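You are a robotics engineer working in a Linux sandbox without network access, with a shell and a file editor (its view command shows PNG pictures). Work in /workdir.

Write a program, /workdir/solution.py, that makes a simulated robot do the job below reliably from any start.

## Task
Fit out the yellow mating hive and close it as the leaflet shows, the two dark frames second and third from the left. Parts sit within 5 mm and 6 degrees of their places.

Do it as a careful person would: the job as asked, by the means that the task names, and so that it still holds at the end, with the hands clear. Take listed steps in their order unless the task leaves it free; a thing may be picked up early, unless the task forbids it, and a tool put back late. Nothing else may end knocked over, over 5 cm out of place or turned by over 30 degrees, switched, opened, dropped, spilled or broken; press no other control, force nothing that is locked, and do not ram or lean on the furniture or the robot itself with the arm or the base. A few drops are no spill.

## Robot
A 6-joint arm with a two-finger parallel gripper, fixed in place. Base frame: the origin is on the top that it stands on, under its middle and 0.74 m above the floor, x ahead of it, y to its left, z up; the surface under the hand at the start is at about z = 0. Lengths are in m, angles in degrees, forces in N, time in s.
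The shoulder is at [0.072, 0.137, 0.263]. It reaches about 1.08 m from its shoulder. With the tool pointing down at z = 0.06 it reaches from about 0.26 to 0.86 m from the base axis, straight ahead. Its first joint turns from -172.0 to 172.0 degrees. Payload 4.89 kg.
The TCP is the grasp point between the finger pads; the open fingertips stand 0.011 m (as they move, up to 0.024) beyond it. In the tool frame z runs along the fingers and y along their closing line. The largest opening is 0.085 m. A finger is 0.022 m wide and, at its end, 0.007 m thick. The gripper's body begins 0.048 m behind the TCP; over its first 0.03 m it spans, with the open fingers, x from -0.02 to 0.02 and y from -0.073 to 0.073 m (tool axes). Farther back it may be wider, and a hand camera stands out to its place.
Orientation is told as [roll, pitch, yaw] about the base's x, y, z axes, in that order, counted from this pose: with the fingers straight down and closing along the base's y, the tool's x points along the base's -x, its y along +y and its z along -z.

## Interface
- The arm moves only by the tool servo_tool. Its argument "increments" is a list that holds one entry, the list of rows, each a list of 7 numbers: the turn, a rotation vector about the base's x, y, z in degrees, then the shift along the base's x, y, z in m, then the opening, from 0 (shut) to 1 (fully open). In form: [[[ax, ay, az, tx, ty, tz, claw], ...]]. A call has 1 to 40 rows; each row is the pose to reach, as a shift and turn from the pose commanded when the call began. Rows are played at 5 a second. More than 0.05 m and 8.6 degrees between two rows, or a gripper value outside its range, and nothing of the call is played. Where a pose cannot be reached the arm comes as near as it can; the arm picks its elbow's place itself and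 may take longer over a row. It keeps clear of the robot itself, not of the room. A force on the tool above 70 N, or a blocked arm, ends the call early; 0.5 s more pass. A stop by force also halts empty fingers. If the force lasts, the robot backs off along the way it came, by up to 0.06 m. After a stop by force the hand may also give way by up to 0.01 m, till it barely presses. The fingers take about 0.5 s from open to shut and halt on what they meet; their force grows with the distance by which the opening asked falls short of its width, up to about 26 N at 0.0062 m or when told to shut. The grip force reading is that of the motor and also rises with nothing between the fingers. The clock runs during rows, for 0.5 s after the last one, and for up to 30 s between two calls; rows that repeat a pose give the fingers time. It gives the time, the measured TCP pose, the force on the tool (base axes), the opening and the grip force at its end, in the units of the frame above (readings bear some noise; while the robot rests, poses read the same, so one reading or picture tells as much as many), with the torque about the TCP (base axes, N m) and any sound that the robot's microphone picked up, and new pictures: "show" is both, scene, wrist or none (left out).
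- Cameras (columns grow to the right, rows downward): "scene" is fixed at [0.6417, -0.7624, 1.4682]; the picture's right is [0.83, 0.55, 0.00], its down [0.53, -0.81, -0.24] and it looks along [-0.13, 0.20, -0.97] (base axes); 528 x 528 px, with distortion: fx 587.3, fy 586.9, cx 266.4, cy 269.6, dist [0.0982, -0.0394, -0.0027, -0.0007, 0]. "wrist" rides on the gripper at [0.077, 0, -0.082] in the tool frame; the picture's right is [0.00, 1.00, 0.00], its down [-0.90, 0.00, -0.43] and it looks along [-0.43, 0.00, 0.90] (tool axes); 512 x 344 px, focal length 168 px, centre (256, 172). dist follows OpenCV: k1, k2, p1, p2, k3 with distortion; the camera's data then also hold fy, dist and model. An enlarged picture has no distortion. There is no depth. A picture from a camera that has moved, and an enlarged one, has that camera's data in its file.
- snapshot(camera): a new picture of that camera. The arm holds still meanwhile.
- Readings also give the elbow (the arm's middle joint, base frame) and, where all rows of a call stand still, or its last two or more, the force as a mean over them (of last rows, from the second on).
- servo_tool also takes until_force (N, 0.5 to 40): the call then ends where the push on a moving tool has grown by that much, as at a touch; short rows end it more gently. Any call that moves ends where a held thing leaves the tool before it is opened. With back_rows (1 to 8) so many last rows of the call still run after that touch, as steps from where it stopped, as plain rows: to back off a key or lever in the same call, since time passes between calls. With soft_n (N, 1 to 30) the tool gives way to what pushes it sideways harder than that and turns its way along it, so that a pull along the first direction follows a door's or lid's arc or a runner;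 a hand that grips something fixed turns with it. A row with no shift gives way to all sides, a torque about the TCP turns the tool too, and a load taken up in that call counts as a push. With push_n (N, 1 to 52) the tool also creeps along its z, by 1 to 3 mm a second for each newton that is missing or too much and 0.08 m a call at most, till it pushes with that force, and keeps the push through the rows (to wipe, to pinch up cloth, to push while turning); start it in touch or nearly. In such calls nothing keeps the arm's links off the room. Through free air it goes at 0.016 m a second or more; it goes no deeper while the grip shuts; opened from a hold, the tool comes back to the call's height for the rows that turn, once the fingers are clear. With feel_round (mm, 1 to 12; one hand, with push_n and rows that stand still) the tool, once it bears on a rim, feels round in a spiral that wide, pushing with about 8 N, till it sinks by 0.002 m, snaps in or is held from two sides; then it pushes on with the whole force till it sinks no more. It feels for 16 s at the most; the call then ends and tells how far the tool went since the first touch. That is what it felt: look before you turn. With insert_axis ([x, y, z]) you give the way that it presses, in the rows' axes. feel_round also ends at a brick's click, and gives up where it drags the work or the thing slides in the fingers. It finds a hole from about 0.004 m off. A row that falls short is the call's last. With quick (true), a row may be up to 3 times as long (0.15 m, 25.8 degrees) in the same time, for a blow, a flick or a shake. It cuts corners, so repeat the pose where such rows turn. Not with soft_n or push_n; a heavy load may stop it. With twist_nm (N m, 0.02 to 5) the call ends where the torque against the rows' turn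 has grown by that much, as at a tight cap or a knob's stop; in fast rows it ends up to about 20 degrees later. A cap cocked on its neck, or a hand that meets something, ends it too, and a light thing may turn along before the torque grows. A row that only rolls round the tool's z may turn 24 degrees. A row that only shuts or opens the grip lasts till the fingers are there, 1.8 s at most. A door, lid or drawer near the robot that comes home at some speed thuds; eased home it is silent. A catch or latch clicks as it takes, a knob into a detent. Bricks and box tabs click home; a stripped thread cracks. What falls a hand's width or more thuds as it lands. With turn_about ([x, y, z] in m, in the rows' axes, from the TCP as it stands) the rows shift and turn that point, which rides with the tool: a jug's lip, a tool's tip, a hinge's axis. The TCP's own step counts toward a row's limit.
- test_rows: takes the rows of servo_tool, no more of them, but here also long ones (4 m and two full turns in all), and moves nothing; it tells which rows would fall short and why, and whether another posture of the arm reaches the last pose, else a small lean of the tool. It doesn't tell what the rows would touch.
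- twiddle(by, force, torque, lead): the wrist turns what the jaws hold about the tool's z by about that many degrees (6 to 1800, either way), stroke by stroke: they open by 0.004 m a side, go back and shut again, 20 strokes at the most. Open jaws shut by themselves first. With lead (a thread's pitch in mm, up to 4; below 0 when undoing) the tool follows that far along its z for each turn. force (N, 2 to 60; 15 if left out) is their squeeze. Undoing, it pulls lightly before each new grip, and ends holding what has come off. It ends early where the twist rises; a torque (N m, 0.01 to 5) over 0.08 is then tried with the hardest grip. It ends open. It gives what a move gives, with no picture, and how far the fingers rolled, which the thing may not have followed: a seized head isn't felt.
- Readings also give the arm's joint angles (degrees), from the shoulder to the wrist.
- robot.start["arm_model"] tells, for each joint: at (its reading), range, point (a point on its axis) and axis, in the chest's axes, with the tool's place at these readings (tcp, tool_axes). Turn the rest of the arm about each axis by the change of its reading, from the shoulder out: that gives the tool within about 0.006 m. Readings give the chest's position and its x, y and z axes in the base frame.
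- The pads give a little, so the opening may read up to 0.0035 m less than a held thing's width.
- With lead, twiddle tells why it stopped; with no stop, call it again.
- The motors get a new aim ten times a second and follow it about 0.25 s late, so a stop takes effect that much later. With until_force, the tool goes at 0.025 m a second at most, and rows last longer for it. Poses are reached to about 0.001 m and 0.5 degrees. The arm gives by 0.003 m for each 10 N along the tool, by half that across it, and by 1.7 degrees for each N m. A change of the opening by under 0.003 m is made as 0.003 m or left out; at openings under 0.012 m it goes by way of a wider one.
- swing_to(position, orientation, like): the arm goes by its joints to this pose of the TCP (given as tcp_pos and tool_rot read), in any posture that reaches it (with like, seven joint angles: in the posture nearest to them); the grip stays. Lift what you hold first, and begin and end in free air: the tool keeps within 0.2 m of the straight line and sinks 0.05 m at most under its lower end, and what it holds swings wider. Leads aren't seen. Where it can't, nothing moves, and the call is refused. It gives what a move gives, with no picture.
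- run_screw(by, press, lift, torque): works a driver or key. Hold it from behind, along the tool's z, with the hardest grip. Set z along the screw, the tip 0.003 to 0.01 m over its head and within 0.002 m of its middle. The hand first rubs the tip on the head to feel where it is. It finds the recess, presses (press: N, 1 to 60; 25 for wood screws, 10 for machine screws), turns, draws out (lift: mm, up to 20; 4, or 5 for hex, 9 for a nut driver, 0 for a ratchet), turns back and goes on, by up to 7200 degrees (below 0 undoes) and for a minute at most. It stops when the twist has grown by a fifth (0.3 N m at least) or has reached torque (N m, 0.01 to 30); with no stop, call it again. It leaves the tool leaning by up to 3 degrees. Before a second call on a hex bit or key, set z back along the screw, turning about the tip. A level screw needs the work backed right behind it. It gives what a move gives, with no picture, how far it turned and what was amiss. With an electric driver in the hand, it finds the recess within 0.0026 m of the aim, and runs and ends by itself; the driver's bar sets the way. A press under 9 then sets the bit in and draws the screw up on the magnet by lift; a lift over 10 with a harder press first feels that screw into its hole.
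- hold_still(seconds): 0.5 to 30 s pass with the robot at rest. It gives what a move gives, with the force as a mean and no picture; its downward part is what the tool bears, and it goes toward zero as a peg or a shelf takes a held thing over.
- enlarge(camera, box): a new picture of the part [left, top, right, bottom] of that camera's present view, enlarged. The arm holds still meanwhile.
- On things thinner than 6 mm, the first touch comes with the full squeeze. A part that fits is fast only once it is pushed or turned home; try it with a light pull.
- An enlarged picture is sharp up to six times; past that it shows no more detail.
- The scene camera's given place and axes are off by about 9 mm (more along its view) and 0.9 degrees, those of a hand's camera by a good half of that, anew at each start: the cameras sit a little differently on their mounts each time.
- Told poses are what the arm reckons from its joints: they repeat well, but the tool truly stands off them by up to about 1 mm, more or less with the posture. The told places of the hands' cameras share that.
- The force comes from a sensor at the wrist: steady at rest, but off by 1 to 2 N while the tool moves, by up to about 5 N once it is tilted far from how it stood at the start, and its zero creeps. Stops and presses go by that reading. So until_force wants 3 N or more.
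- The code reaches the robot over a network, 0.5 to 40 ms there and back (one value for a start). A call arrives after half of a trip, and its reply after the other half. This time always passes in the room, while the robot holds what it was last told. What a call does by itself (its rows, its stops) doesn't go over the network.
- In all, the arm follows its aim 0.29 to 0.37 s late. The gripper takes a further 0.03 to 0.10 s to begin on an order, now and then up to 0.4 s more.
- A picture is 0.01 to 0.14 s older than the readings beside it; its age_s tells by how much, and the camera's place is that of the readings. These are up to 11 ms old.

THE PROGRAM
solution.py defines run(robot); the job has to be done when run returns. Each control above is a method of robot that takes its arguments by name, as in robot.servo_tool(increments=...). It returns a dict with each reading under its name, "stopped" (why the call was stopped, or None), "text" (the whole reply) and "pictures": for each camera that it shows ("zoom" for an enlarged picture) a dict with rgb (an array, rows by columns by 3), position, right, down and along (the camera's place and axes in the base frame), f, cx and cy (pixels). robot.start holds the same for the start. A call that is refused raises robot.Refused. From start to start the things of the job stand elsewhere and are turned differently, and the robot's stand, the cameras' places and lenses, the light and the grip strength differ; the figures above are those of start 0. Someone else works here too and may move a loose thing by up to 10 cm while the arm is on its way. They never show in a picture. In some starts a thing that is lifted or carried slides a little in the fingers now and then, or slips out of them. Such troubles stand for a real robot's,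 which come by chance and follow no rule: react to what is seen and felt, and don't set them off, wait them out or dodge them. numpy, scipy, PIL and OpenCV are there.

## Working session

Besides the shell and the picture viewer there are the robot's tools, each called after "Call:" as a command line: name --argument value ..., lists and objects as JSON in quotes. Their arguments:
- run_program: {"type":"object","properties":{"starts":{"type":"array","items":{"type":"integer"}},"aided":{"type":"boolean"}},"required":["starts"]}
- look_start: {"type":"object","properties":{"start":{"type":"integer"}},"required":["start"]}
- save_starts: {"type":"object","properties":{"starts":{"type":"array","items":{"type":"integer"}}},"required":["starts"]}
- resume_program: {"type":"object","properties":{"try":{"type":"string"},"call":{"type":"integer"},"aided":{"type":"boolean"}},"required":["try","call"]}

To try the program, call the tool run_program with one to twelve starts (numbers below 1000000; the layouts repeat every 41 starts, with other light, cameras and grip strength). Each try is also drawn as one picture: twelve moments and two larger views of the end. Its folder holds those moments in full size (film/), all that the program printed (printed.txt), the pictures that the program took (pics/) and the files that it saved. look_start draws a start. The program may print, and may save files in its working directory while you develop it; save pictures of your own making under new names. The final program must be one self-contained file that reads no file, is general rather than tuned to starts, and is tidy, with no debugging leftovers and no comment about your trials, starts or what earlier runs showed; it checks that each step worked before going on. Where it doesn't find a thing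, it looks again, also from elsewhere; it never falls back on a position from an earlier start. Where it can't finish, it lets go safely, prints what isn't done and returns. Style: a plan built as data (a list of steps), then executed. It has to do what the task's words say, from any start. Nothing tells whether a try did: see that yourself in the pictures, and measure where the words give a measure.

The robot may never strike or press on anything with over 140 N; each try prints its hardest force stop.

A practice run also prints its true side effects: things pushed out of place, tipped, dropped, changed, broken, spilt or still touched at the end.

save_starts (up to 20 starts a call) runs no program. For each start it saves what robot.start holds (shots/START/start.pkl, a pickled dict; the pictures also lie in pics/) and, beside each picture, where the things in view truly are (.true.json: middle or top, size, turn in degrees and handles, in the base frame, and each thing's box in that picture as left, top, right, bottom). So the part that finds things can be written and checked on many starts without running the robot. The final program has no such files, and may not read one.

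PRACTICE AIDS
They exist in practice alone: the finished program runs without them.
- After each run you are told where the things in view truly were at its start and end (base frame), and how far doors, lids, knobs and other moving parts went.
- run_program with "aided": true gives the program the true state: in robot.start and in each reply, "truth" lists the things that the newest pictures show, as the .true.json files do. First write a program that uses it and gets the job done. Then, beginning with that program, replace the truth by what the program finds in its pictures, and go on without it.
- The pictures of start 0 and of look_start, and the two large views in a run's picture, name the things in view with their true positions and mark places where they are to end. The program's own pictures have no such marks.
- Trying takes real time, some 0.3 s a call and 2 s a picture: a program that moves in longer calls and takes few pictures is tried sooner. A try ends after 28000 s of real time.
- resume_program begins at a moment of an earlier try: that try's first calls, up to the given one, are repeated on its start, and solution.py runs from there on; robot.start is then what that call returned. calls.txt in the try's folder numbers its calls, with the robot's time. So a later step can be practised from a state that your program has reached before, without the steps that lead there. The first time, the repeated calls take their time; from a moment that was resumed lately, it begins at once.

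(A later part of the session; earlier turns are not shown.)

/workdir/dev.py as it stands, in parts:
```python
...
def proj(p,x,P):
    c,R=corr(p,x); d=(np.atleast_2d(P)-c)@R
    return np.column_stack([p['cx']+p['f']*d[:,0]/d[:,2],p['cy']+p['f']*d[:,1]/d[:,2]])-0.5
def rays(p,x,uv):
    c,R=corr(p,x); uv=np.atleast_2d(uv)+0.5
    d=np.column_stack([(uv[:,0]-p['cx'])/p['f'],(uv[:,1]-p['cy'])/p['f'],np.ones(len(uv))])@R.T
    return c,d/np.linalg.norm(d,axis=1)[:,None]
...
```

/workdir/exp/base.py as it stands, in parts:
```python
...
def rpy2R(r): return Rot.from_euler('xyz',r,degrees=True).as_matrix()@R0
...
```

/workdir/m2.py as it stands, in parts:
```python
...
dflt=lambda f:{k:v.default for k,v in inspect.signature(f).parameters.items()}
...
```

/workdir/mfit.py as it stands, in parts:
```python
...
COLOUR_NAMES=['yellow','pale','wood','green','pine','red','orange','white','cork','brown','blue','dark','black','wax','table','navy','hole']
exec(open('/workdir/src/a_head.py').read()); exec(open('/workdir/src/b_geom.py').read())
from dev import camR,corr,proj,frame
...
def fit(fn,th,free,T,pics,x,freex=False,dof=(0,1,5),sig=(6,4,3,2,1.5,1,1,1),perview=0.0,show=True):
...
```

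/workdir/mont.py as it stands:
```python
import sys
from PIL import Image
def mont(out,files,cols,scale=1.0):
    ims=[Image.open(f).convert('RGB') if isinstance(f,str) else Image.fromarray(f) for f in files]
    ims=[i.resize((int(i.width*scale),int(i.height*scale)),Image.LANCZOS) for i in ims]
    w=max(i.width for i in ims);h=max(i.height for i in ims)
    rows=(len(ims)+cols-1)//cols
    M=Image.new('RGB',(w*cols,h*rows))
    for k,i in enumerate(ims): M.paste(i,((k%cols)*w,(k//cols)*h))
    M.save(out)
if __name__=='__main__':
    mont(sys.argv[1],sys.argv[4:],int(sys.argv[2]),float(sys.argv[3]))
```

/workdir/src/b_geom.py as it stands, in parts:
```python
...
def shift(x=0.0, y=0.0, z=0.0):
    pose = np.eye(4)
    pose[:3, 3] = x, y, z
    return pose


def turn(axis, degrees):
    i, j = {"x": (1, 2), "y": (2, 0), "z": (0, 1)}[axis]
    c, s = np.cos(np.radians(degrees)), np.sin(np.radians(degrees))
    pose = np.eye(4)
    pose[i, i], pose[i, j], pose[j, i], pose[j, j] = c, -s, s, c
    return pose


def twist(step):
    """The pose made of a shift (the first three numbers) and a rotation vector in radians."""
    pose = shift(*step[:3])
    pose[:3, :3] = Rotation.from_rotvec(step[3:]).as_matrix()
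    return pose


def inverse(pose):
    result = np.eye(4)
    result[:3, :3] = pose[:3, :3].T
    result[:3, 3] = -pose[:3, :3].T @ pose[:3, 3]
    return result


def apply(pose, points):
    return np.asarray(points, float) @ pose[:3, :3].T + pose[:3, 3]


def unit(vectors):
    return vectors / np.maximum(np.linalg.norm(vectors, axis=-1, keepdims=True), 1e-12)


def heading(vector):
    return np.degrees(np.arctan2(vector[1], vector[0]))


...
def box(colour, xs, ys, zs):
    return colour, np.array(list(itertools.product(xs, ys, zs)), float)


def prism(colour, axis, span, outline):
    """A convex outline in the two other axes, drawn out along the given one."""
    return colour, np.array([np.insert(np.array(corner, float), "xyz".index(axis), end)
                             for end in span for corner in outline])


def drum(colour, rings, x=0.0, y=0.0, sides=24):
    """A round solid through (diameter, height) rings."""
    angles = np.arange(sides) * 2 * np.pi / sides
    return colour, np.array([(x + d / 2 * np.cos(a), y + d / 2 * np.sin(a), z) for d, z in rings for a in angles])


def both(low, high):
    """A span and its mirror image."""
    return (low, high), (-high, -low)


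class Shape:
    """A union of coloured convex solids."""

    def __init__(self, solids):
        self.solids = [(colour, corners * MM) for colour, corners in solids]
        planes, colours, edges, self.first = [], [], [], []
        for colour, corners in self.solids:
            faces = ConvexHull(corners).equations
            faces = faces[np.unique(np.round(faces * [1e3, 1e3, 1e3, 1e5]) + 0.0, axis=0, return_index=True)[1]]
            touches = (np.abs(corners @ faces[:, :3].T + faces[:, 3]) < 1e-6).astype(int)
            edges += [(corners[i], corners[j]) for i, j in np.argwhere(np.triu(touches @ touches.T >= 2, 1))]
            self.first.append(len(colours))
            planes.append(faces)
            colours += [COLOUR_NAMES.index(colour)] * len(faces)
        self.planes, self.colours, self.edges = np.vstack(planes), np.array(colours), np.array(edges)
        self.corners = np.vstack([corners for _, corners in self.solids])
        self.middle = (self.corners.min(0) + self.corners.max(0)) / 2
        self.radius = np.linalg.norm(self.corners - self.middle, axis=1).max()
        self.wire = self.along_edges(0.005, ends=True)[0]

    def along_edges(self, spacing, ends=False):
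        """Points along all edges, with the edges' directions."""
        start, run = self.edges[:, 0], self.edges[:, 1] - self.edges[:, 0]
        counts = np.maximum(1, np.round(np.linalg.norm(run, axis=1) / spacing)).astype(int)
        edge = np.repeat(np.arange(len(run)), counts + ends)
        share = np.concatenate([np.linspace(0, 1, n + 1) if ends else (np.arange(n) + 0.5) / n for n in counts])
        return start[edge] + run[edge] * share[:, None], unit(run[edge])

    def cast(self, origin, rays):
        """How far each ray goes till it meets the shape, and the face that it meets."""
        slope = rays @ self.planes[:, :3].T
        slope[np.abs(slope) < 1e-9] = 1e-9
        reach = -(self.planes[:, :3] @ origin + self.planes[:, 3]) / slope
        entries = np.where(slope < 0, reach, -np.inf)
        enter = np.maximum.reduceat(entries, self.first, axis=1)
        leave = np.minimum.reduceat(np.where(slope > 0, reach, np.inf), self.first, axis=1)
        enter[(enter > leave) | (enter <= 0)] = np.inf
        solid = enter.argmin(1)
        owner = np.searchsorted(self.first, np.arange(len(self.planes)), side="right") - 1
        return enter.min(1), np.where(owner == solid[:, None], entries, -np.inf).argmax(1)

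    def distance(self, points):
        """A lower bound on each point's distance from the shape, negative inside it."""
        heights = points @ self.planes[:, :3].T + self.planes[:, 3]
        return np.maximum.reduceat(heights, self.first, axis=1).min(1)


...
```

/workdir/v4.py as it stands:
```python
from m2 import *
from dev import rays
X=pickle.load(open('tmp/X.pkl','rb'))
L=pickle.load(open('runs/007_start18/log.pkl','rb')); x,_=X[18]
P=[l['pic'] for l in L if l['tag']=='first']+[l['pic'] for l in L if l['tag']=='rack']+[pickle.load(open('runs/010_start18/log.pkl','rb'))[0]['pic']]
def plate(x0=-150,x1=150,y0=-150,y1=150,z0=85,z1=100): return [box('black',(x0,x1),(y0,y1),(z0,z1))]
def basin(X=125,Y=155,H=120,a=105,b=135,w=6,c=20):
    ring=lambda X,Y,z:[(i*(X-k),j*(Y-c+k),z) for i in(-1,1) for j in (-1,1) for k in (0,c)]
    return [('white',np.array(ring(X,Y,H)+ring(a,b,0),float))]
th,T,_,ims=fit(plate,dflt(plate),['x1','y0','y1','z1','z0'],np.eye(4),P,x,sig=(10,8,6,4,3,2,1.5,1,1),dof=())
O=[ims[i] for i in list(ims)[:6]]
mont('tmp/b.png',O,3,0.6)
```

View /workdir/tmp/b.png

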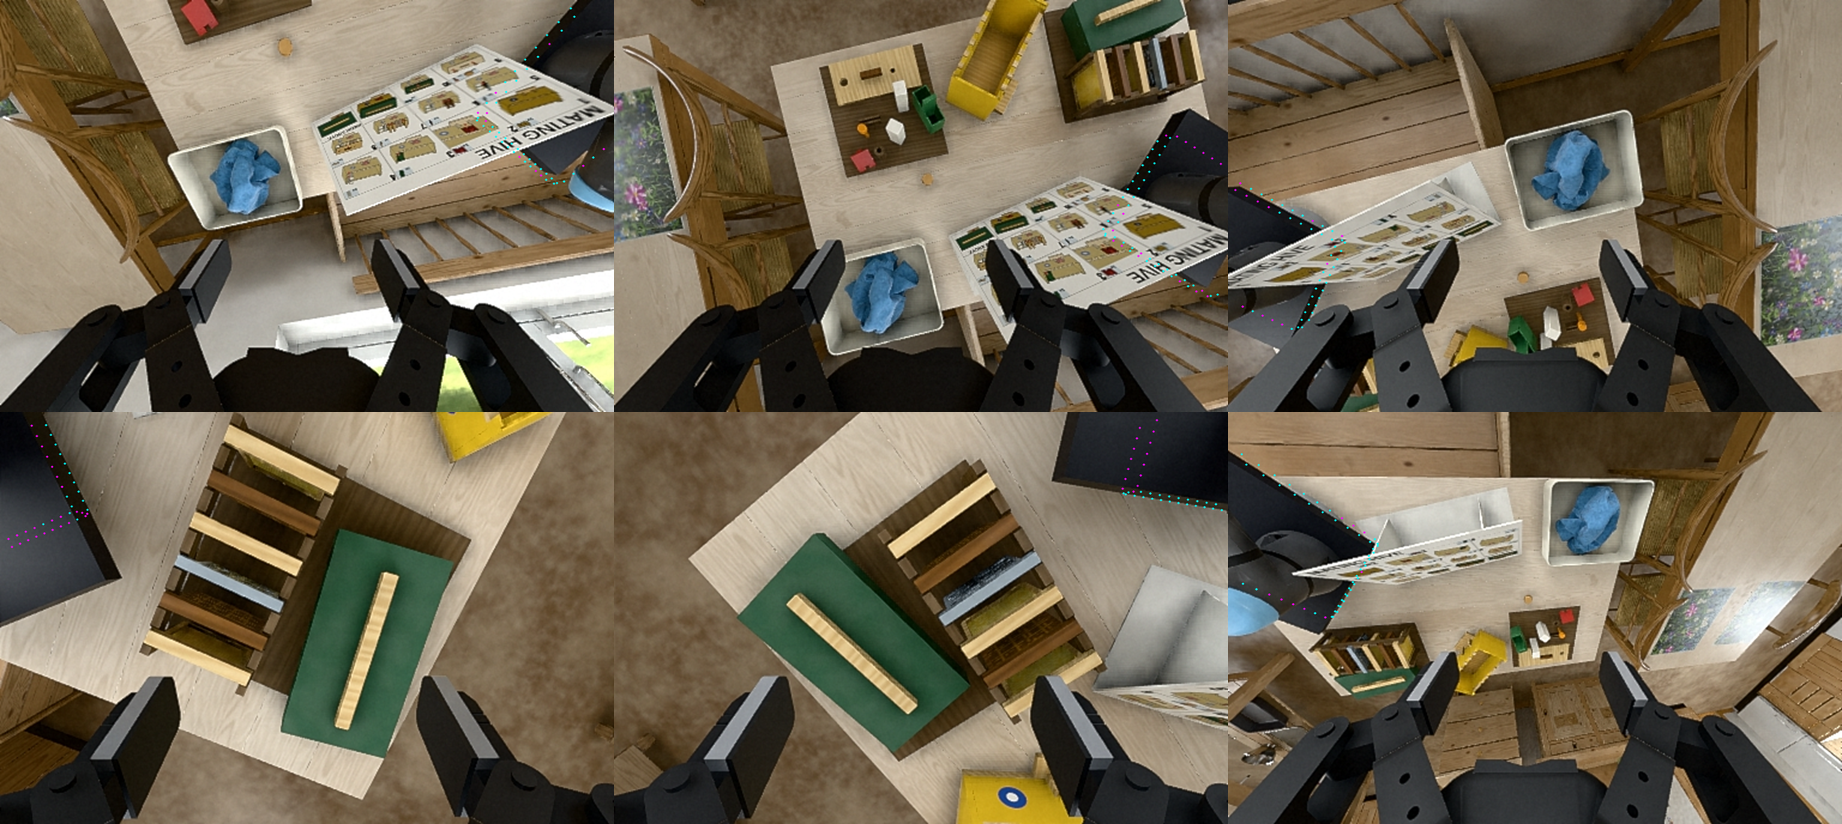

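```bash
cd /workdir && cat >> v4.py <<'EOF'
def ray(i,u,v):
    c,d=rays(P[i],x,np.array([[(u-614*(i%3))/1.2,(v-412*(i//3))/1.2]])-0.5); return c,d[0]
def tri(*a):
    A=0;b=0
    for k in a:
        c,d=ray(*k); M=np.eye(3)-np.outer(d,d); A=A+M; b=b+M@c
    return np.linalg.solve(A,b).round(3)
def onz(z,*k):
    c,d=ray(*k); return (c+d*(z-c[2])/d[2]).round(3)
print('plate right bottom',tri((3,121,578),(4,1053,481)),onz(0.1,3,105,575),onz(0.1,1,1180,112))
print('plate left',onz(0.1,2,1327,243),onz(0.1,5,1378,540),onz(0.1,0,565,175),onz(0.1,1,1214,285))
B=[tri((0,166,156),(2,1644,203),(5,1634,564)),tri((0,285,125),(2,1519,231),(5,1543,565)),tri((0,304,208),(2,1504,141),(5,1543,479)),tri((0,205,231),(2,1633,109),(5,1654,479))]
print(B,[np.linalg.norm(B[i]-B[i-1]).round(3) for i in range(4)])
Tb=shift(*np.mean(B,0)[:2])@turn('z',heading(B[0]-B[1]))
th,T,_,ims=fit(basin,dict(X=155,Y=125,H=125,a=135,b=105,w=6,c=15),['X','Y','H','c'],Tb,[P[i] for i in (0,1,2,5)],x,sig=(5,4,3,2,1.5,1,1))
mont('tmp/b.png',[ims[0][150:450,230:600],ims[2][130:430,400:770],ims[3][50:350,450:820]],3,1)
EOF
python3 v4.py | tail -5
```

```text
plate right bottom [ 0.152 -0.214  0.067] [ 0.154 -0.21   0.1  ] [ 0.169 -0.192  0.1  ]
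plate left [0.135 0.133 0.1  ] [0.153 0.162 0.1  ] [-0.131  0.122  0.1  ] [-0.125  0.117  0.1  ]
[array([0.732, 0.598, 0.095]), array([0.517, 0.387, 0.078]), array([0.366, 0.553, 0.052]), array([0.584, 0.767, 0.069])] [np.float64(0.226), np.float64(0.302), np.float64(0.226), np.float64(0.306)]
{'X': 149.92, 'Y': 111.26, 'H': 106.43, 'c': 2.56}
rms px 0.72 pos [0.5602 0.5764 0.    ] yaw 44.73 tilt 0.0 x [ 2.6   1.05 -2.42] [-0.161  0.447  0.112] dv 0.0
```

View /workdir/tmp/b.png

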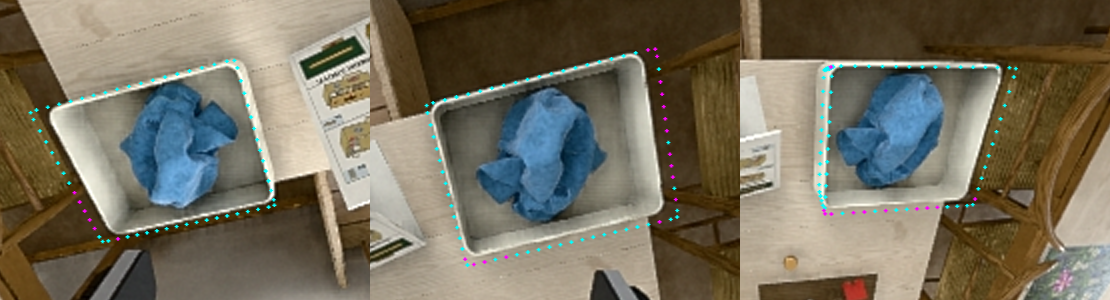

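```bash
cd /workdir && cat > m10.py <<'EOF'
from m2 import *
X=pickle.load(open('tmp/X.pkl','rb'))
L=pickle.load(open('runs/007_start9/log.pkl','rb')); x,_=X[9]
P=[l['pic'] for l in pickle.load(open('runs/008_start9/log.pkl','rb'))[:3]]+[l['pic'] for l in L if l['tag']=='first']
def basin(X=135,Y=105,H=115,w=6,c=15,d=8):
    s=[]
    for k in(-1,1):
        s+=[prism('white','x',(-X+c,X-c),[(k*Y,H),(k*(Y-w),H),(k*(Y-w-d),3),(k*(Y-d),3)]),prism('white','y',(-Y+c,Y-c),[(k*X,H),(k*(X-w),H),(k*(X-w-d),3),(k*(X-d),3)])]
    return s
best=[]
for u in (0.76,0.78,0.80):
  for v in (-0.02,0,0.02):
    T=turn('z',45)@shift(u,v); th=dflt(basin)
    th,T,_,ims=fit(basin,th,['X','Y','H'],T,P,x,sig=(8,6,5,4,3,2,1.5,1,1),show=False)
    n=sum(((im==[0,255,255]).all(2)).sum() for im in ims.values())/sum(((im==[255,0,255]).all(2)).sum()+1 for im in ims.values())
    best.append((n,th,T,ims))
best.sort(key=lambda b:-b[0])
for b in best[:4]: print(round(b[0],1),{k:round(v,1) for k,v in b[1].items()},b[2][:2,3].round(3),heading(b[2][:3,0]).round(1))
ims=best[0][3]
mont('tmp/b.png',[ims[0][100:450,560:1000],ims[1][0:350,400:940],ims[2][250:600,50:490]],3,0.8)
EOF
python3 m10.py
```

```text
4.3 {'X': np.float64(147.5), 'Y': np.float64(113.7), 'H': np.float64(83.3), 'w': 6, 'c': 15, 'd': 8} [0.542 0.562] 43.7
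3.5 {'X': np.float64(140.2), 'Y': np.float64(111.7), 'H': np.float64(87.5), 'w': 6, 'c': 15, 'd': 8} [0.532 0.553] 42.5
2.9 {'X': np.float64(137.4), 'Y': np.float64(106.5), 'H': np.float64(105.4), 'w': 6, 'c': 15, 'd': 8} [0.538 0.54 ] 44.1
2.7 {'X': np.float64(143.1), 'Y': np.float64(105.6), 'H': np.float64(92.7), 'w': 6, 'c': 15, 'd': 8} [0.549 0.55 ] 43.5
```

View /workdir/tmp/b.png

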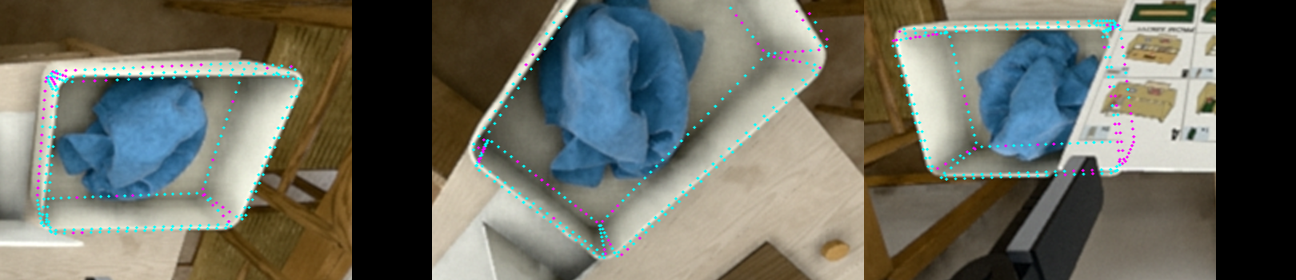

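```bash
cd /workdir && python3 - <<'EOF'
s=open('src/b_geom.py').read()
old=s[s.index("class Shape:"):]
new='''class Shape:
    """A union of coloured convex solids."""

    def __init__(self, solids):
        planes, colours, edges, self.first = [], [], [], []
        self.solids = [corners * MM for _, corners in solids]
        for (colour, _), corners in zip(solids, self.solids):
            faces = ConvexHull(corners).equations
            faces = faces[np.unique(np.round(faces * [1e3, 1e3, 1e3, 1e5]) + 0.0, axis=0, return_index=True)[1]]
            touches = (np.abs(corners @ faces[:, :3].T + faces[:, 3]) < 1e-6).astype(int)
            edges += [(corners[i], corners[j]) for i, j in np.argwhere(np.triu(touches @ touches.T >= 2, 1))]
            self.first.append(len(colours))
            planes.append(faces)
            colours += [list(COLOURS).index(colour)] * len(faces)
        self.planes, self.colours, self.edges = np.vstack(planes), np.array(colours), np.array(edges)
        self.owners = np.searchsorted(self.first, np.arange(len(colours)), side="right") - 1
        self.corners = np.vstack(self.solids)
        self.low, self.high = self.corners.min(0), self.corners.max(0)
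        self.middle = (self.low + self.high) / 2
        self.radius = np.linalg.norm(self.corners - self.middle, axis=1).max()
        self.wire = np.unique(self.along_edges(0.005, ends=True)[0].round(5), axis=0)

    def along_edges(self, spacing, ends=False):
        """Points along all edges, with the edges' directions."""
        start, run = self.edges[:, 0], self.edges[:, 1] - self.edges[:, 0]
        counts = np.maximum(1, np.round(np.linalg.norm(run, axis=1) / spacing)).astype(int)
        edge = np.repeat(np.arange(len(run)), counts + ends)
        rank = np.arange(len(edge)) - np.searchsorted(edge, edge)
        share = (rank + (0 if ends else 0.5)) / counts[edge]
        return start[edge] + run[edge] * share[:, None], unit(run[edge])

    def cast(self, origins, rays):
        """How far each ray goes till it meets the shape, and the face that it meets."""
        slope = rays @ self.planes[:, :3].T
        slope[np.abs(slope) < 1e-9] = 1e-9
        reach = -(origins @ self.planes[:, :3].T + self.planes[:, 3]) / slope
        entries = np.where(slope < 0, reach, -np.inf)
        enter = np.maximum.reduceat(entries, self.first, axis=1)
        leave = np.minimum.reduceat(np.where(slope > 0, reach, np.inf), self.first, axis=1)
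        enter[(enter > leave) | (enter <= 0)] = np.inf
        return enter.min(1), np.where(self.owners == enter.argmin(1)[:, None], entries, -np.inf).argmax(1)

    def outline(self, origin, spacing):
        """The edges that show from `origin`: points, the way across, and the colour on each side (-1 beyond)."""
        points, directions = self.along_edges(spacing)
        ranges = np.linalg.norm(points - origin, axis=1)
        across = unit(np.cross(points - origin, directions))
        shows, adjoins, faces = True, False, []
        for side in (-8e-5, 8e-5):
            reach, face = self.cast(origin, unit(points + side * across - origin))
            in_plane = np.abs((points * self.planes[face, :3]).sum(1) + self.planes[face, 3]) < 2e-5
            here = in_plane & (np.abs(reach - ranges) < 0.002)
            shows, adjoins = shows & (here | (reach > ranges)), adjoins | here
            faces.append(np.where(np.isfinite(reach), face, -1))
        faces = np.column_stack(faces)
        colours = np.where(faces < 0, -1, self.colours[faces])
        smooth = (colours[:, 0] == colours[:, 1]) & (self.planes[faces, :3].prod(1).sum(1) > 0.88)
        keep = shows & adjoins & ~smooth
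        return points[keep], across[keep], colours[keep]

    def distance(self, points):
        """A lower bound on each point's distance from the shape, negative inside it."""
        heights = points @ self.planes[:, :3].T + self.planes[:, 3]
        return np.maximum.reduceat(heights, self.first, axis=1).min(1)


def gap(shape_a, pose_a, shape_b, pose_b, enough=0.02):
    """The clearance between two shapes, counted up to `enough`."""
    least = enough
    relative = inverse(pose_b) @ pose_a
    corners = apply(relative, shape_a.corners)
    if (corners.min(0) > shape_b.high + enough).any() or (corners.max(0) < shape_b.low - enough).any():
        return least
    for points, shape in ((apply(relative, shape_a.wire), shape_b), (apply(inverse(relative), shape_b.wire), shape_a)):
        near = ((points > shape.low - enough) & (points < shape.high + enough)).all(1)
        if near.any():
            least = min(least, shape.distance(points[near]).min())
    return least
'''
open('src/b_geom.py','w').write(s.replace(old,new))
EOF
cat > src/c_colours.py <<'EOF'


COLOURS = {k: None for k in "table dark black pale brown cork wax comb yellow orange red green pine blue cloth white enamel".split()}
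EOF
cat > src/d_shapes.py <<'EOF'


# ---------------------------------------------------------------- what the things look like

NOTCHES = [-97.1 + 31.06 * i for i in range(5)]
EXCLUDER_NOTCH, FEEDER_X, ENTRANCE_X = 56.1, 91.0, -35.0
FLOOR_Z, RIM_Z, SPACER_Z, LEDGE_Z = 12.0, 98.0, 104.3, 110.6
BIG_HOLE_X, SMALL_HOLE_X = 90.0, -50.6


def hive_solids():
    """The hive body: x runs to the right for someone who faces the entrance, y away from them."""
    solids = [box("pale", (-125, 125), (-62.4, 62.4), (0, FLOOR_Z)),
              box("pale", (ENTRANCE_X - 50, ENTRANCE_X + 50), (-100, -62.4), (0, FLOOR_Z))]
    stops = [-113] + [x + side for x in NOTCHES for side in (-8.8, 8.8)]
    stops += [EXCLUDER_NOTCH - 6.8, EXCLUDER_NOTCH + 6.8, 113]
    for sign in (-1, 1):
        wall = sign * 52.1, sign * 62.4
        solids.append(box("yellow", (-115, 115), wall, (FLOOR_Z, RIM_Z)))
        solids.append(box("yellow", (sign * 115, sign * 125), (-62.4, 62.4), (FLOOR_Z, LEDGE_Z)))
        lip = [(121.1, LEDGE_Z), (125, LEDGE_Z), (125, 117.8), (123.9, 117.8), (121.1, 114)]
        solids.append(prism("yellow", "y", (-62.4, 62.4), [(sign * x, z) for x, z in lip]))
        post = [(58.5, RIM_Z), (62.4, RIM_Z), (62.4, 117.8), (61.5, 117.8), (58.5, 114)]
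        solids += [prism("yellow", "x", xs, [(sign * y, z) for y, z in post]) for xs in both(110, 121.1)]
        for a, b in zip(stops[::2], stops[1::2]):
            solids.append(prism("pale", "y", wall, [(a, RIM_Z), (b, RIM_Z), (b, 101), (b - 3, SPACER_Z),
                                                    (a + 3, SPACER_Z), (a, 101)]))
        guide = [(25.8, FLOOR_Z), (32.1, FLOOR_Z), (32.1, 48.3), (28.3, 48.3), (25.8, 45.5)]
        solids.append(prism("pale", "y", (-73.5, -62.4), [(ENTRANCE_X + sign * x, z) for x, z in guide]))
        solids.append(prism("pale", "x", (ENTRANCE_X + sign * 19, ENTRANCE_X + sign * 25.8),
                            [(-73.5, FLOOR_Z), (-69.4, FLOOR_Z), (-69.4, 45.5), (-72, 48.3), (-73.5, 48.3)]))
    colour, disc = drum("cloth", [(40, -62.9), (40, -62.4)], 60.2, 53, sides=16)
    return solids + [(colour, disc[:, [0, 2, 1]])]


def frame_solids(wood, sheet):
    return [box(wood, (-8, 8), (-60, 60), (76, 88)), box(wood, (-6, 6), (-49, 49), (0, 6)),
            box(sheet, (-3, 3), (-43, 43), (6, 76))] + [box(wood, (-6, 6), ys, (6, 76)) for ys in both(43, 49)]


def leaflet_solids():
    """A sheet that leans back by 30 degrees, in strips, on a foot with two struts."""
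    face = np.linspace((-96.8, 2.8), (53.3, 265.4), 4)
    solids = [prism("white", "x", (-210, 210), [a, b, b + (2.9, -1.6), a + (2.9, -1.6)]) for a, b in zip(face, face[1:])]
    solids += [prism("white", "x", xs, [(-93, 4), (96, 4), (26, 213)]) for xs in both(124, 127)]
    return solids + [box("white", (-210, 210), (-95, 96), (0, 4))]


def rack_solids():
    solids = [box("dark", (-149, 149), (-249, 71), (0, 8))]
    for ys in both(51.5, 62):
        solids.append(box("dark", (-134, 134), ys, (79, 92)))
        solids += [box("dark", (x - 13.5, x + 13.5), ys, (92, 99)) for x in range(-90, 91, 45)]
        solids += [box("dark", xs, ys, (8, 99)) for xs in both(120, 134)]
    return solids


HIVE = Shape(hive_solids())
LEAFLET = Shape(leaflet_solids())
RACK = Shape(rack_solids())
TRAY = Shape([box("dark", (-149, 149), (-159.6, 159.6), (0, 8)), drum("dark", [(26, 8), (26, 53.5)], 35.5, 119, 16),
              drum("black", [(13, 53.5), (13, 53.6)], 35.5, 119, 16)]
             + [box("dark", (16, 75), (25 + a, 25 + b), (8, 25)) for a, b in both(3, 8.8)])
BASIN = Shape([box("enamel", (-140, 140), (-105, 105), (0, 5)), drum("cloth", [(150, 5), (130, 50)], sides=8)]
              + [box("enamel", (-145, 145), ys, (5, 98)) for ys in both(105, 111)]
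              + [box("enamel", xs, (-105, 105), (5, 98)) for xs in both(140, 146)])
STAND = Shape([box("black", (-140, 155), (-215, 150), (70, 100)), drum("black", [(260, 0), (260, 70)], sides=12),
               drum("black", [(150, 100), (130, 330)], 60, 0, 12), drum("black", [(90, 100), (90, 900)], -90, -160, 8)])
SLIDE = Shape([box("red", (-25, 25), (-4.8, 0), (9.4, 50)), box("red", (-7.5, 7.5), (-27.7, -4.8), (34.3, 50))]
              + [prism("red", "y", (-4.8, 0), [(k * 6, 9.4), (k * 25, 9.4), (k * 25, 1.5), (k * 23.5, 0), (k * 6, 0)])
                 for k in (-1, 1)])
FEEDER = Shape([box("green", (-20.5, 20.5), (-50, 50), (0, 3)), box("green", (-17.5, 17.5), (-5, 5), (3, 96))]
               + [box("green", xs, (-50, 50), (3, 60)) for xs in both(17.5, 20.5)]
               + [box("green", (-17.5, 17.5), ys, (3, 60)) for ys in both(47, 50)])
CANDY = Shape([box("white", (-14.2, 14.2), (-16.7, 16.7), (0, 89.7))])
EXCLUDER = Shape([box("blue", (-6, 6), (-60, 60), (82, 94)), box("blue", (-1.5, 1.5), (-50, 50), (0, 82))])
PALE_FRAME = Shape(frame_solids("pale", "wax"))
DARK_FRAME = Shape(frame_solids("brown", "comb"))
CROWN = Shape([box("pale", (-120, 120), (-57.5, 57.5), (0, 8)), box("brown", (-20, 34), (-8, 8), (8, 22)),
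               drum("dark", [(24, -0.05), (24, 8.05)], BIG_HOLE_X, sides=16),
               drum("dark", [(14, -0.05), (14, 8.05)], SMALL_HOLE_X, sides=16)])
CORK = Shape([drum("cork", [(32, 8), (32, 20), (30.5, 21)]), drum("cork", [(21, 0), (23, 8)])])
CAGE = Shape([drum("orange", [(22, 44), (22, 57), (20.5, 58)]), drum("orange", [(12, 0), (12, 44)], sides=16)])
ROOF = Shape([box("pine", (-134, 134), (-71.5, 71.5), (0, 47)), box("pale", (-93, 93), (-9, 9), (47, 62))])

FULL_OPENING = 0.085


def fingertip(opening):
    """How far the fingertips stand beyond the TCP: they swing forward as they shut."""
    return np.sqrt(0.0571 ** 2 - (opening / 2 - 0.005) ** 2) - 0.0323


@lru_cache(maxsize=None)
def hand_shape(opening_mm):
    half, tip = opening_mm / 2, fingertip(opening_mm * MM) / MM
    solids = [box("black", (-30, 30), (-38, 38), (-100, -64)), drum("black", [(80, -150), (80, -100)], sides=12),
              box("black", (40, 100), (-45, 45), (-120, -80))]
    for sign in (-1, 1):
        for width, outline in (
                (11, [(half, tip), (half + 7, tip), (half + 8, tip - 37.5), (half, tip - 37.5)]),
                (13.5, [(half + 8, tip - 31), (half + 31, tip - 47), (half + 31, tip - 58), (half + 1, tip - 50)]),
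                (19.5, [(half + 2, tip - 41), (half + 14, tip - 41), (20, -82), (6, -76)]),
                (13.5, [(half + 31, tip - 50), (half + 18, tip - 55), (30, -92), (66 + half / 6, -92), (66 + half / 6, -66)])):
            solids.append(prism("black", "x", (-width, width), [(sign * y, z) for y, z in outline]))
    return Shape(solids)


def hand(opening):
    return hand_shape(round(opening / MM))
EOF
cat > lib.py <<'EOF'
# dev: load src modules into the caller's namespace
import glob,os
def load(g,upto='z'):
    for f in sorted(glob.glob('/workdir/src/*.py')):
        if os.path.basename(f)[0]<=upto: exec(compile(open(f).read(),f,'exec'),g)
EOF
cat > v5.py <<'EOF'
import lib,pickle; lib.load(globals(),'d')
from dev import proj,rpy2R
from mont import mont
x,_=pickle.load(open('tmp/X.pkl','rb'))[9]
O=[]
for l in pickle.load(open('runs/008_start9/log.pkl','rb'))[8:12:3]:
    T=np.eye(4); T[:3,:3]=rpy2R(l['rot']); T[:3,3]=l['tcp']; p=l['pic']
    im=cv2.resize((255*(p['rgb']/255.)**0.5).astype(np.uint8),None,fx=2,fy=2,interpolation=cv2.INTER_CUBIC)
    H=hand(l['width']); o=apply(inverse(T),p['position'])
    P=H.outline(o+[0,0,0.004],0.001)[0]; P=P[(P-o)@[-0.43,0,0.9]>0.01]
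    for q in proj(p,x,apply(T,P)): cv2.circle(im,tuple(np.round(q*2+0.5).astype(int)),1,(0,255,255),-1)
    O.append(im[380:])
mont('tmp/b.png',O,1,1.3)
EOF
python3 v5.py
```

```text
(no output)
```

View /workdir/tmp/b.png

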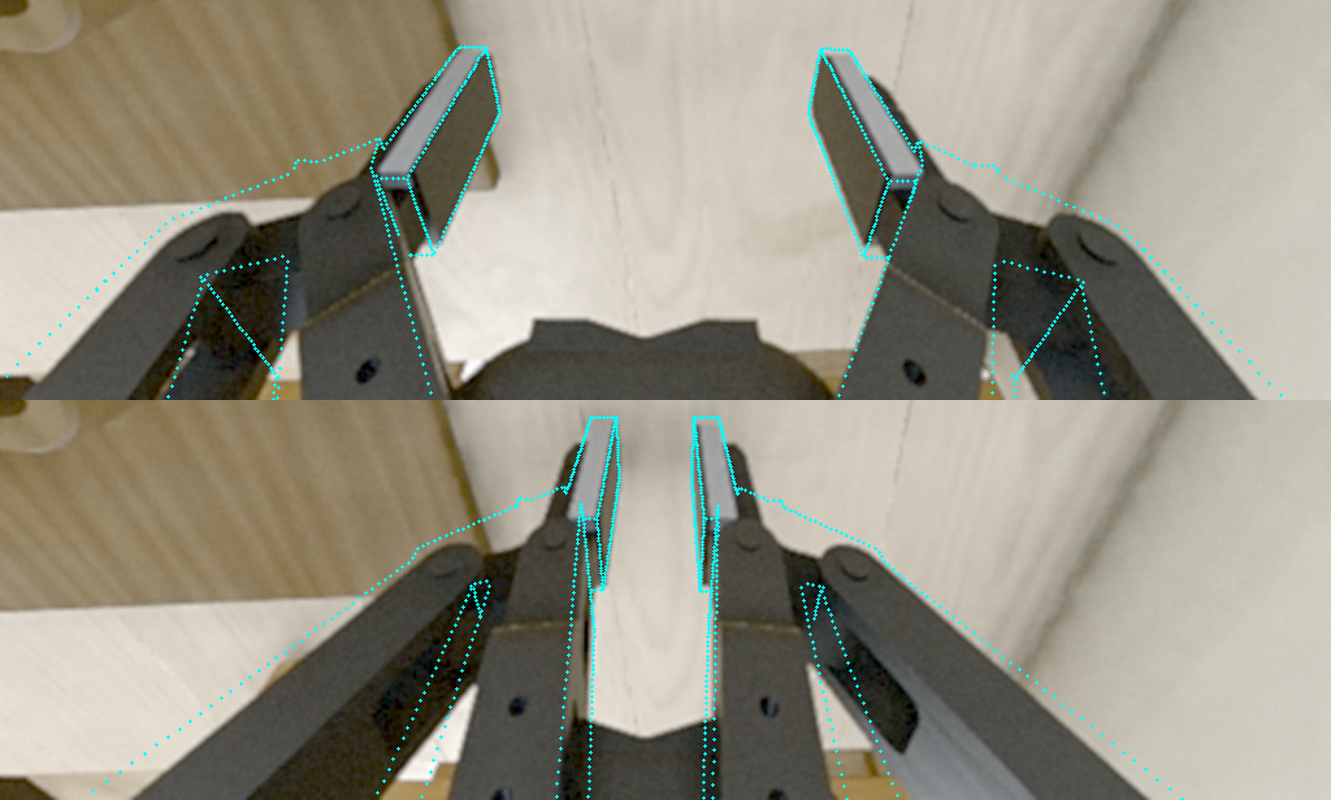

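```bash
cd /workdir && python3 - <<'EOF'
s=open('src/d_shapes.py').read()
s=s.replace("(13.5, [(half + 8, tip - 31), (half + 31, tip - 47), (half + 31, tip - 58), (half + 1, tip - 50)]),",
"(11, [(half + 7, tip - 8), (half + 12.5, tip - 10), (half + 30, tip - 50), (half + 1, tip - 50)]),")
s=s.replace("(13.5, [(half + 31, tip - 50), (half + 18, tip - 55), (30, -92), (66 + half / 6, -92), (66 + half / 6, -66)])):",
"(14, [(half + 29, tip - 48), (half + 16, tip - 52), (30, -92), (66 + half / 6, -92), (66 + half / 6, -70)])):")
open('src/d_shapes.py','w').write(s)
EOF
cat > src/e_sight.py <<'EOF'


# ---------------------------------------------------------------- matching solids to pictures

class Camera:
    """What is learnt about the wrist camera: how it sits on its mount, and its colour cast."""

    def __init__(self):
        self.correction = np.zeros(6)
        self.palette = np.ones((64 ** 3, len(COLOURS)), np.float32)

    def chances(self, rgb, colours):
        """The chance that each pixel shows the colour of that number."""
        code = np.clip(rgb, 0, 255).astype(np.int32) >> 2
        return self.palette[code[..., 0] << 12 | code[..., 1] << 6 | code[..., 2], colours]


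class View:
    """A picture, with the place it was taken from and the hand (and its load) in the foreground."""

    def __init__(self, picture, camera, foreground):
        self.camera, self.foreground, self.rgb = camera, foreground, picture["rgb"]
        self.focal, self.centre = picture["f"], np.array([picture["cx"], picture["cy"]]) - 0.5
        self.size = np.array(self.rgb.shape[1::-1])
        self.mount = shift(*picture["position"])
        axes = np.column_stack([picture[axis] for axis in ("right", "down", "along")])
        self.mount[:3, :3] = Rotation.from_matrix(axes).as_matrix()
        self.blurs = {}

    @property
    def pose(self):
        return self.mount @ twist(self.camera.correction)

    def project(self, points):
        local = apply(inverse(self.pose), points)
        return self.centre + self.focal * local[..., :2] / np.maximum(local[..., 2:], 1e-4)

    def frames(self, pixels, margin=3):
        return ((pixels > margin) & (pixels < self.size - 1 - margin)).all(-1)

    def sample(self, pixels, blur):
        blur = round(max(blur, 0.6), 1)
        if blur not in self.blurs:
            self.blurs[blur] = cv2.GaussianBlur(self.rgb.astype(np.float32), (0, 0), blur)
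        return cv2.remap(self.blurs[blur], pixels.astype(np.float32), None, cv2.INTER_CUBIC,
                         borderMode=cv2.BORDER_REPLICATE)


def unhidden(points, origin, bodies):
    """Which of the points show from `origin` past the (shape, pose) bodies."""
    free = np.ones(len(points), bool)
    ranges = np.linalg.norm(points - origin, axis=1)
    rays = unit(points - origin)
    for shape, pose in bodies:
        middle = apply(pose, shape.middle) - origin
        near = free & (np.linalg.norm(np.cross(rays, middle), axis=1) < shape.radius)
        if near.any():
            free[near] = shape.cast(apply(inverse(pose), origin), rays[near] @ pose[:3, :3])[0] > ranges[near] - MM
    return free


def visible_edges(view, shape, pose, others):
    origin = view.pose[:3, 3]
    pixel = np.linalg.norm(apply(pose, shape.middle) - origin) / view.focal
    points, across, colours = shape.outline(apply(inverse(pose), origin), max(4 * pixel, shape.radius / 40))
    keep = view.frames(view.project(apply(pose, points)))
    keep[keep] = unhidden(apply(pose, points[keep]), origin, view.foreground + others)
    return points[keep], across[keep], colours[keep]


def seek_edges(view, pixels, normals, colours, width):
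    """Along each normal: how far off an edge between the expected colours lies, and how sure that is."""
    step = max(0.5, width / 4)
    offsets = step * np.arange(-14, 15)
    lines = pixels[:, None] + offsets[:, None] * normals[:, None]
    aside = 1.5 * step * normals[:, None, ::-1] * [1, -1]
    profile = sum(view.sample(lines + k * aside, 0.7 * step) for k in (-1, 0, 1)) / 3
    slope = np.linalg.norm(profile[:, 2:] - profile[:, :-2], axis=2)
    before, here, after = slope[:, 2:-4], slope[:, 3:-3], slope[:, 4:-2]
    at = offsets[4:-4] + step * np.clip(0.5 * (before - after) / np.minimum(before - 2 * here + after, -1e-6), -1, 1)
    strength = np.where((here > before) & (here >= after), here ** 2 / (here ** 2 + 7 ** 2), 0)
    reach = int(np.clip(round(2 / step), 2, 4))
    agreement = 1.0
    for side, seen in enumerate((profile[:, 4 - reach:25 - reach], profile[:, 4 + reach:25 + reach])):
        chance = view.camera.chances(seen, colours[:, [side]].clip(0) + (colours[:, [side]] < 0) * colours[:, [1 - side]])
        agreement = agreement * np.where(colours[:, [side]] < 0, 1 - 0.75 * chance, 0.05 + 0.95 * chance)
    weights = strength * agreement * np.exp(-0.5 * (at / width) ** 2)
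    return (weights * at).sum(1) / (weights.sum(1) + 1e-9), weights.max(1)


Match = namedtuple("Match", "pose quality support")


def fit(shape, pose, views, leeway, reach, others=(), axes=np.eye(3), calibrate=False):
    """Move the shape till its edges lie on those in the views.

    `leeway` is how far it may be off, in three shifts (mm) and three turns along and about `axes`;
    `reach` is how far edges are first looked for. With `calibrate`, the camera's mount is fitted too.
    """
    camera, others = views[0].camera, list(others)
    spread = np.concatenate([np.multiply(leeway, [MM] * 3 + [np.radians(1)] * 3),
                             np.array([4 * MM, 4 * MM, 6 * MM, 0.012, 0.012, 0.012]) * (1 if calibrate else 1e-6)])
    moved = np.concatenate([np.zeros(6), camera.correction * calibrate])
    widths = list(np.geomspace(reach, 0.4 * MM, 2 + int(2.5 * np.log(reach / (0.4 * MM))))) + [0.4 * MM]
    for round_, width in enumerate([reach] + widths):
        if round_ % 3 == 0:
            edges = [visible_edges(view, shape, pose, others) for view in views]
        middle = apply(pose, shape.middle)
        normal, pull, scores = np.diag(spread ** -2.0), -moved / spread ** 2, [np.zeros(0)]
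        for view, (points, across, colours) in zip(views, edges):
            if len(points) < 4:
                continue
            points, across = apply(pose, points), across @ pose[:3, :3].T
            eye = view.pose
            pixel = np.linalg.norm(points - eye[:3, 3], axis=1).mean() / view.focal
            pixels = view.project(points)
            motion = (view.project(points + 1e-5 * across) - pixels) / 1e-5
            tangent = view.project(points + 1e-5 * np.cross(across, unit(points - eye[:3, 3]))) - pixels
            normals = unit(tangent[:, ::-1] * [1, -1])
            gain = (motion * normals).sum(1)
            normals, gain = normals * np.sign(gain)[:, None], np.abs(gain)
            offsets, sure = seek_edges(view, pixels, normals, colours, max(width / pixel, 1.2))
            rows = np.hstack([across @ axes, np.cross(points - middle, across) @ axes,
                              -across @ eye[:3, :3], -np.cross(points - eye[:3, 3], across) @ eye[:3, :3]])
            noise = (0.6 * pixel) ** 2 + (0.3 * MM) ** 2 + (0.5 * width) ** 2
            weights = sure / (sure + 0.2) * min(1, 60 / len(points)) / noise
            normal += rows.T @ (rows * weights[:, None])
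            pull += rows.T @ (weights * offsets / gain)
            scores.append(sure[colours[:, 0] != colours[:, 1]])
        step = np.linalg.solve(normal, pull)
        moved += step
        pose = shift(*middle) @ twist(np.concatenate([axes @ step[:3], axes @ step[3:6]])) @ shift(*-middle) @ pose
        if calibrate:
            camera.correction = moved[6:].copy()
    scores = np.concatenate(scores)
    return Match(pose, scores.sum() / (len(scores) + 5), len(scores))
EOF
cat > dv.py <<'EOF'
# dev helpers on top of src
import lib,pickle,glob,json,time,sys; lib.load(globals())
from mont import mont
np.set_printoptions(precision=3,suppress=True,linewidth=160)
NAMES={'mating hive body':HIVE,'pale wax frame':PALE_FRAME,'dark comb frame':DARK_FRAME,'bee candy block':CANDY,'entrance slide':SLIDE,'hive feeder':FEEDER,'queen excluder':EXCLUDER,'crown board':CROWN,'queen cage':CAGE,'feed hole cork':CORK,'hive roof':ROOF,'mating hive leaflet':LEAFLET}
def tpose(t):
    sh=NAMES[t['name']]
    return shift(*t['centre'])@turn('z',t['yaw'])@turn('x',t['tilt'] if 'slide' in t['name'] else 0)@shift(*-sh.middle)
def tool(l):
    T=shift(*l['tcp']); T[:3,:3]=Rotation.from_euler('xyz',l['rot'],degrees=True).as_matrix()@np.diag([-1.,1,-1]); return T
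def getviews(s,cam):
    L=pickle.load(open(f'runs/007_start{s}/log.pkl','rb'))
    V=[]
    for l in L[2:]:
        v=View(l['pic'],cam,[(hand(l['width']),tool(l))]); v.tag=l['tag']; v.truth=l['truth']; V.append(v)
    tr=[t for t in L[0]['truth'] if t['name'] in NAMES]
    for l in L[1:]:
        for n in NAMES:
            a=[t for t in l['truth'] if t['name']==n]
            if len(a)>sum(t['name']==n for t in tr): tr=[t for t in tr if t['name']!=n]+a
    return V,tr
def overlay(v,bodies,k=2,crop=None):
    im=cv2.resize(v.rgb,None,fx=k,fy=k,interpolation=cv2.INTER_CUBIC)
    for i,(sh,T) in enumerate(bodies):
        P=visible_edges(v,sh,T,[b for j,b in enumerate(bodies) if j!=i])[0]
        for q in v.project(apply(T,P)): cv2.circle(im,tuple(np.round(((q+0.5)*k-0.5)*8).astype(int)),7,(0,255,255),-1,cv2.LINE_AA,3)
    return im
def labels(v,bodies,st=2):
    U,W=np.meshgrid(np.arange(0,v.size[0],st),np.arange(0,v.size[1],st)); px=np.column_stack([U.ravel(),W.ravel()])
    rays=unit(np.column_stack([(px-v.centre)/v.focal,np.ones(len(px))]))@v.pose[:3,:3].T; o=v.pose[:3,3]
    best=np.full(len(px),np.inf); lab=np.full(len(px),-1); who=np.full(len(px),-1); up=np.zeros(len(px))
    for i,(sh,T) in enumerate(list(bodies)+v.foreground):
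        near=np.where(np.linalg.norm(np.cross(rays,apply(T,sh.middle)-o),axis=1)<sh.radius)[0]
        for a in range(0,len(near),5000):
            n=near[a:a+5000]; r,f=sh.cast(apply(inverse(T),o),rays[n]@T[:3,:3]); ok=r<best[n]
            best[n[ok]]=r[ok]; lab[n[ok]]=sh.colours[f[ok]]; who[n[ok]]=i; up[n[ok]]=sh.planes[f[ok],:3]@T[2,:3]
    G=o+rays*(-o[2]/np.minimum(rays[:,2],-1e-6))[:,None]
    return lab.reshape(U.shape),who.reshape(U.shape),up.reshape(U.shape),G.reshape(*U.shape,3),v.rgb[::st,::st]
EOF
cat > t1.py <<'EOF'
from dv import *
R={}
for s in (0,1,3,5,9,11,15,18,22,25):
    cam=Camera(); V,tr=getviews(s,cam); t0=time.time()
    B=[[NAMES[t['name']],tpose(t),t['name']] for t in tr]
    h=[b for b in B if b[0] is HIVE][0]; h[1][2,3]=0
    m=fit(HIVE,h[1],[v for v in V if v.tag=='hive']+[v for v in V if v.tag in('parts','rack')][1::2],(3,3,0.01,0.01,0.01,1),0.008,calibrate=True); h[1]=m.pose
    print(s,cam.correction[:3]*1e3,np.degrees(cam.correction[3:]),round(m.quality,2),'%.1fs'%(time.time()-t0),end=' | ')
    for b in B:
        if b[0] in (HIVE,LEAFLET): continue
        m=fit(b[0],b[1],[v for v in V if v.tag in('parts','rack','slide','hive')],(3,3,3,6,6,3),0.002,[(c[0],c[1]) for c in B if c is not b and c[0] is not LEAFLET])
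        print(b[2].split()[-1][:4],'%.1f'%((apply(m.pose,b[0].middle)-apply(b[1],b[0].middle))[2]*1e3),end=' '); b[1]=m.pose
    print()
    R[s]=(cam.correction,[(b[2],b[1]) for b in B])
pickle.dump(R,open('tmp/R.pkl','wb'))
EOF
time python3 t1.py
```

```text
0 [-3.39   1.385  5.286] [-0.081  1.157  0.022] 0.37 1.4s | fram -2.6 fram 2.0 fram -2.1 fram -0.4 fram -0.6 bloc -1.0 bloc -4.2 slid -2.1 feed 0.2 excl -0.7 boar -5.0 cage -2.9 cork -3.7 roof -5.3 
1 [-2.562 -3.364  2.587] [-0.367 -0.562  0.52 ] 0.56 1.2s | fram -1.7 fram -2.5 fram -0.2 fram -2.4 fram -1.2 bloc -1.7 bloc -2.4 slid -1.2 feed -0.7 excl -1.6 boar -0.6 cage -1.7 cork -2.6 roof -2.2 
3 [-0.079  3.963 -0.929] [ 0.065 -0.072 -0.269] 0.58 1.2s | fram -2.3 fram -2.7 fram -1.7 fram -2.5 fram -0.9 bloc -1.2 bloc -2.5 slid -0.7 feed -0.9 excl -1.7 boar -1.1 cage -1.5 cork -0.9 roof -2.7 
5 [-5.609  2.239 -4.643] [ 0.246 -0.16  -0.184] 0.59 1.0s | fram -0.6 fram -1.9 fram 0.3 fram -1.6 fram -1.1 bloc -1.7 bloc -1.4 slid -0.5 feed -1.7 excl -0.5 boar -0.1 cage -1.9 cork -1.9 roof -1.8 
9 [ 2.681 -4.059  0.145] [ 0.351 -0.072 -0.064] 0.56 1.0s | fram -1.8 fram -2.8 fram -2.7 fram -2.6 fram -2.0 bloc -2.9 bloc -1.7 slid -0.9 feed -1.4 excl -1.8 boar -1.6 cage -1.3 cork -3.8 roof -2.5 
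11 [-4.108 -4.284  0.96 ] [-0.482 -0.003  0.013] 0.6 1.2s | fram -1.7 fram -2.7 fram -1.3 fram -1.3 fram -1.2 bloc -2.6 bloc -0.6 slid -1.0 feed -1.0 excl -1.0 boar -0.9 cage -1.3 cork -0.7 roof -2.5 
15 [ 3.009 -4.003  9.223] [-0.132 -0.09   0.026] 0.54 1.1s | fram -1.9 fram -1.5 fram -1.8 fram -2.0 fram -1.4 bloc -3.0 bloc -2.5 slid -1.4 feed -1.5 excl -1.6 boar -1.9 cage -2.6 cork -2.6 roof -3.3 
18 [ 2.409  1.308 -2.502] [-0.118  0.483 -0.034] 0.61 1.0s | fram -2.0 fram -3.4 fram -0.9 fram -2.5 fram -1.3 bloc -2.7 bloc -2.6 slid -1.0 feed -1.4 excl -1.4 boar -1.4 cage -1.3 cork -2.0 roof -2.7 
22 [-3.177  0.119 -5.142] [ 0.507 -0.369  0.033] 0.37 1.0s | fram 6.0 fram 4.5 fram 9.9 fram 7.8 fram -1.1 bloc 3.2 bloc 4.5 slid 5.1 feed -1.5 excl 9.9 boar 3.0 cage 5.0 cork 4.9 roof -2.1 
25 [-1.788  0.592 -9.761] [ 0.198 -0.357 -0.112] 0.63 1.1s | fram -2.2 fram -3.1 fram -1.5 fram -1.7 fram -1.7 bloc -1.5 bloc -2.0 slid -1.8 feed -1.1 excl -1.4 boar -1.2 cage -2.5 cork -2.2 roof -2.1 
real	0m28.771s
user	0m38.709s
sys	0m0.529s
```

```bash
cd /workdir && python3 - <<'EOF'
import pickle
for s in (0,1,3,5,9,11,15,18,22,25):
    L=pickle.load(open(f'runs/007_start{s}/log.pkl','rb')); seen={}
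    for i,l in enumerate(L):
        for t in l['truth']:
            if 'frame' in t['name'] or 'candy' in t['name']: continue
            k=(t['centre'],t['yaw'],t['tilt'])
            if t['name'] in seen and (max(abs(a-b) for a,b in zip(k[0],seen[t['name']][0]))>0.002 or abs(k[1]-seen[t['name']][1])>2): print(s,i,l['tag'],t['name'],seen[t['name']],k)
            seen[t['name']]=k
EOF
cat > v6.py <<'EOF'
from dv import *
R=pickle.load(open('tmp/R.pkl','rb')); O=[]
for s in (0,22):
    cam=Camera(); V,tr=getviews(s,cam); cam.correction=R[s][0]
    B=[(NAMES[n],T) for n,T in R[s][1] if 'body' in n]
    O+=[overlay(v,B,1) for v in V if v.tag=='hive'][:3]
mont('tmp/b.png',O,3,0.9)
EOF
python3 v6.py
```

```text
0 5 hive mating hive leaflet ([0.421, 0.024, 0.133], -12.0, 0) ([0.437, 0.017, 0.133], -12.0, 0)
0 6 hive mating hive leaflet ([0.437, 0.017, 0.133], -12.0, 0) ([0.445, 0.015, 0.133], -13.0, 0)
1 6 hive mating hive leaflet ([0.295, 0.257, 0.133], 49.0, 0) ([0.338, 0.233, 0.133], 58.0, 0)
1 8 hive mating hive leaflet ([0.338, 0.233, 0.133], 58.0, 0) ([0.341, 0.23, 0.133], 59.0, 0)Traceback (most recent call last):
  File "<stdin>", line 7, in <module>
KeyError: 'yaw'
```

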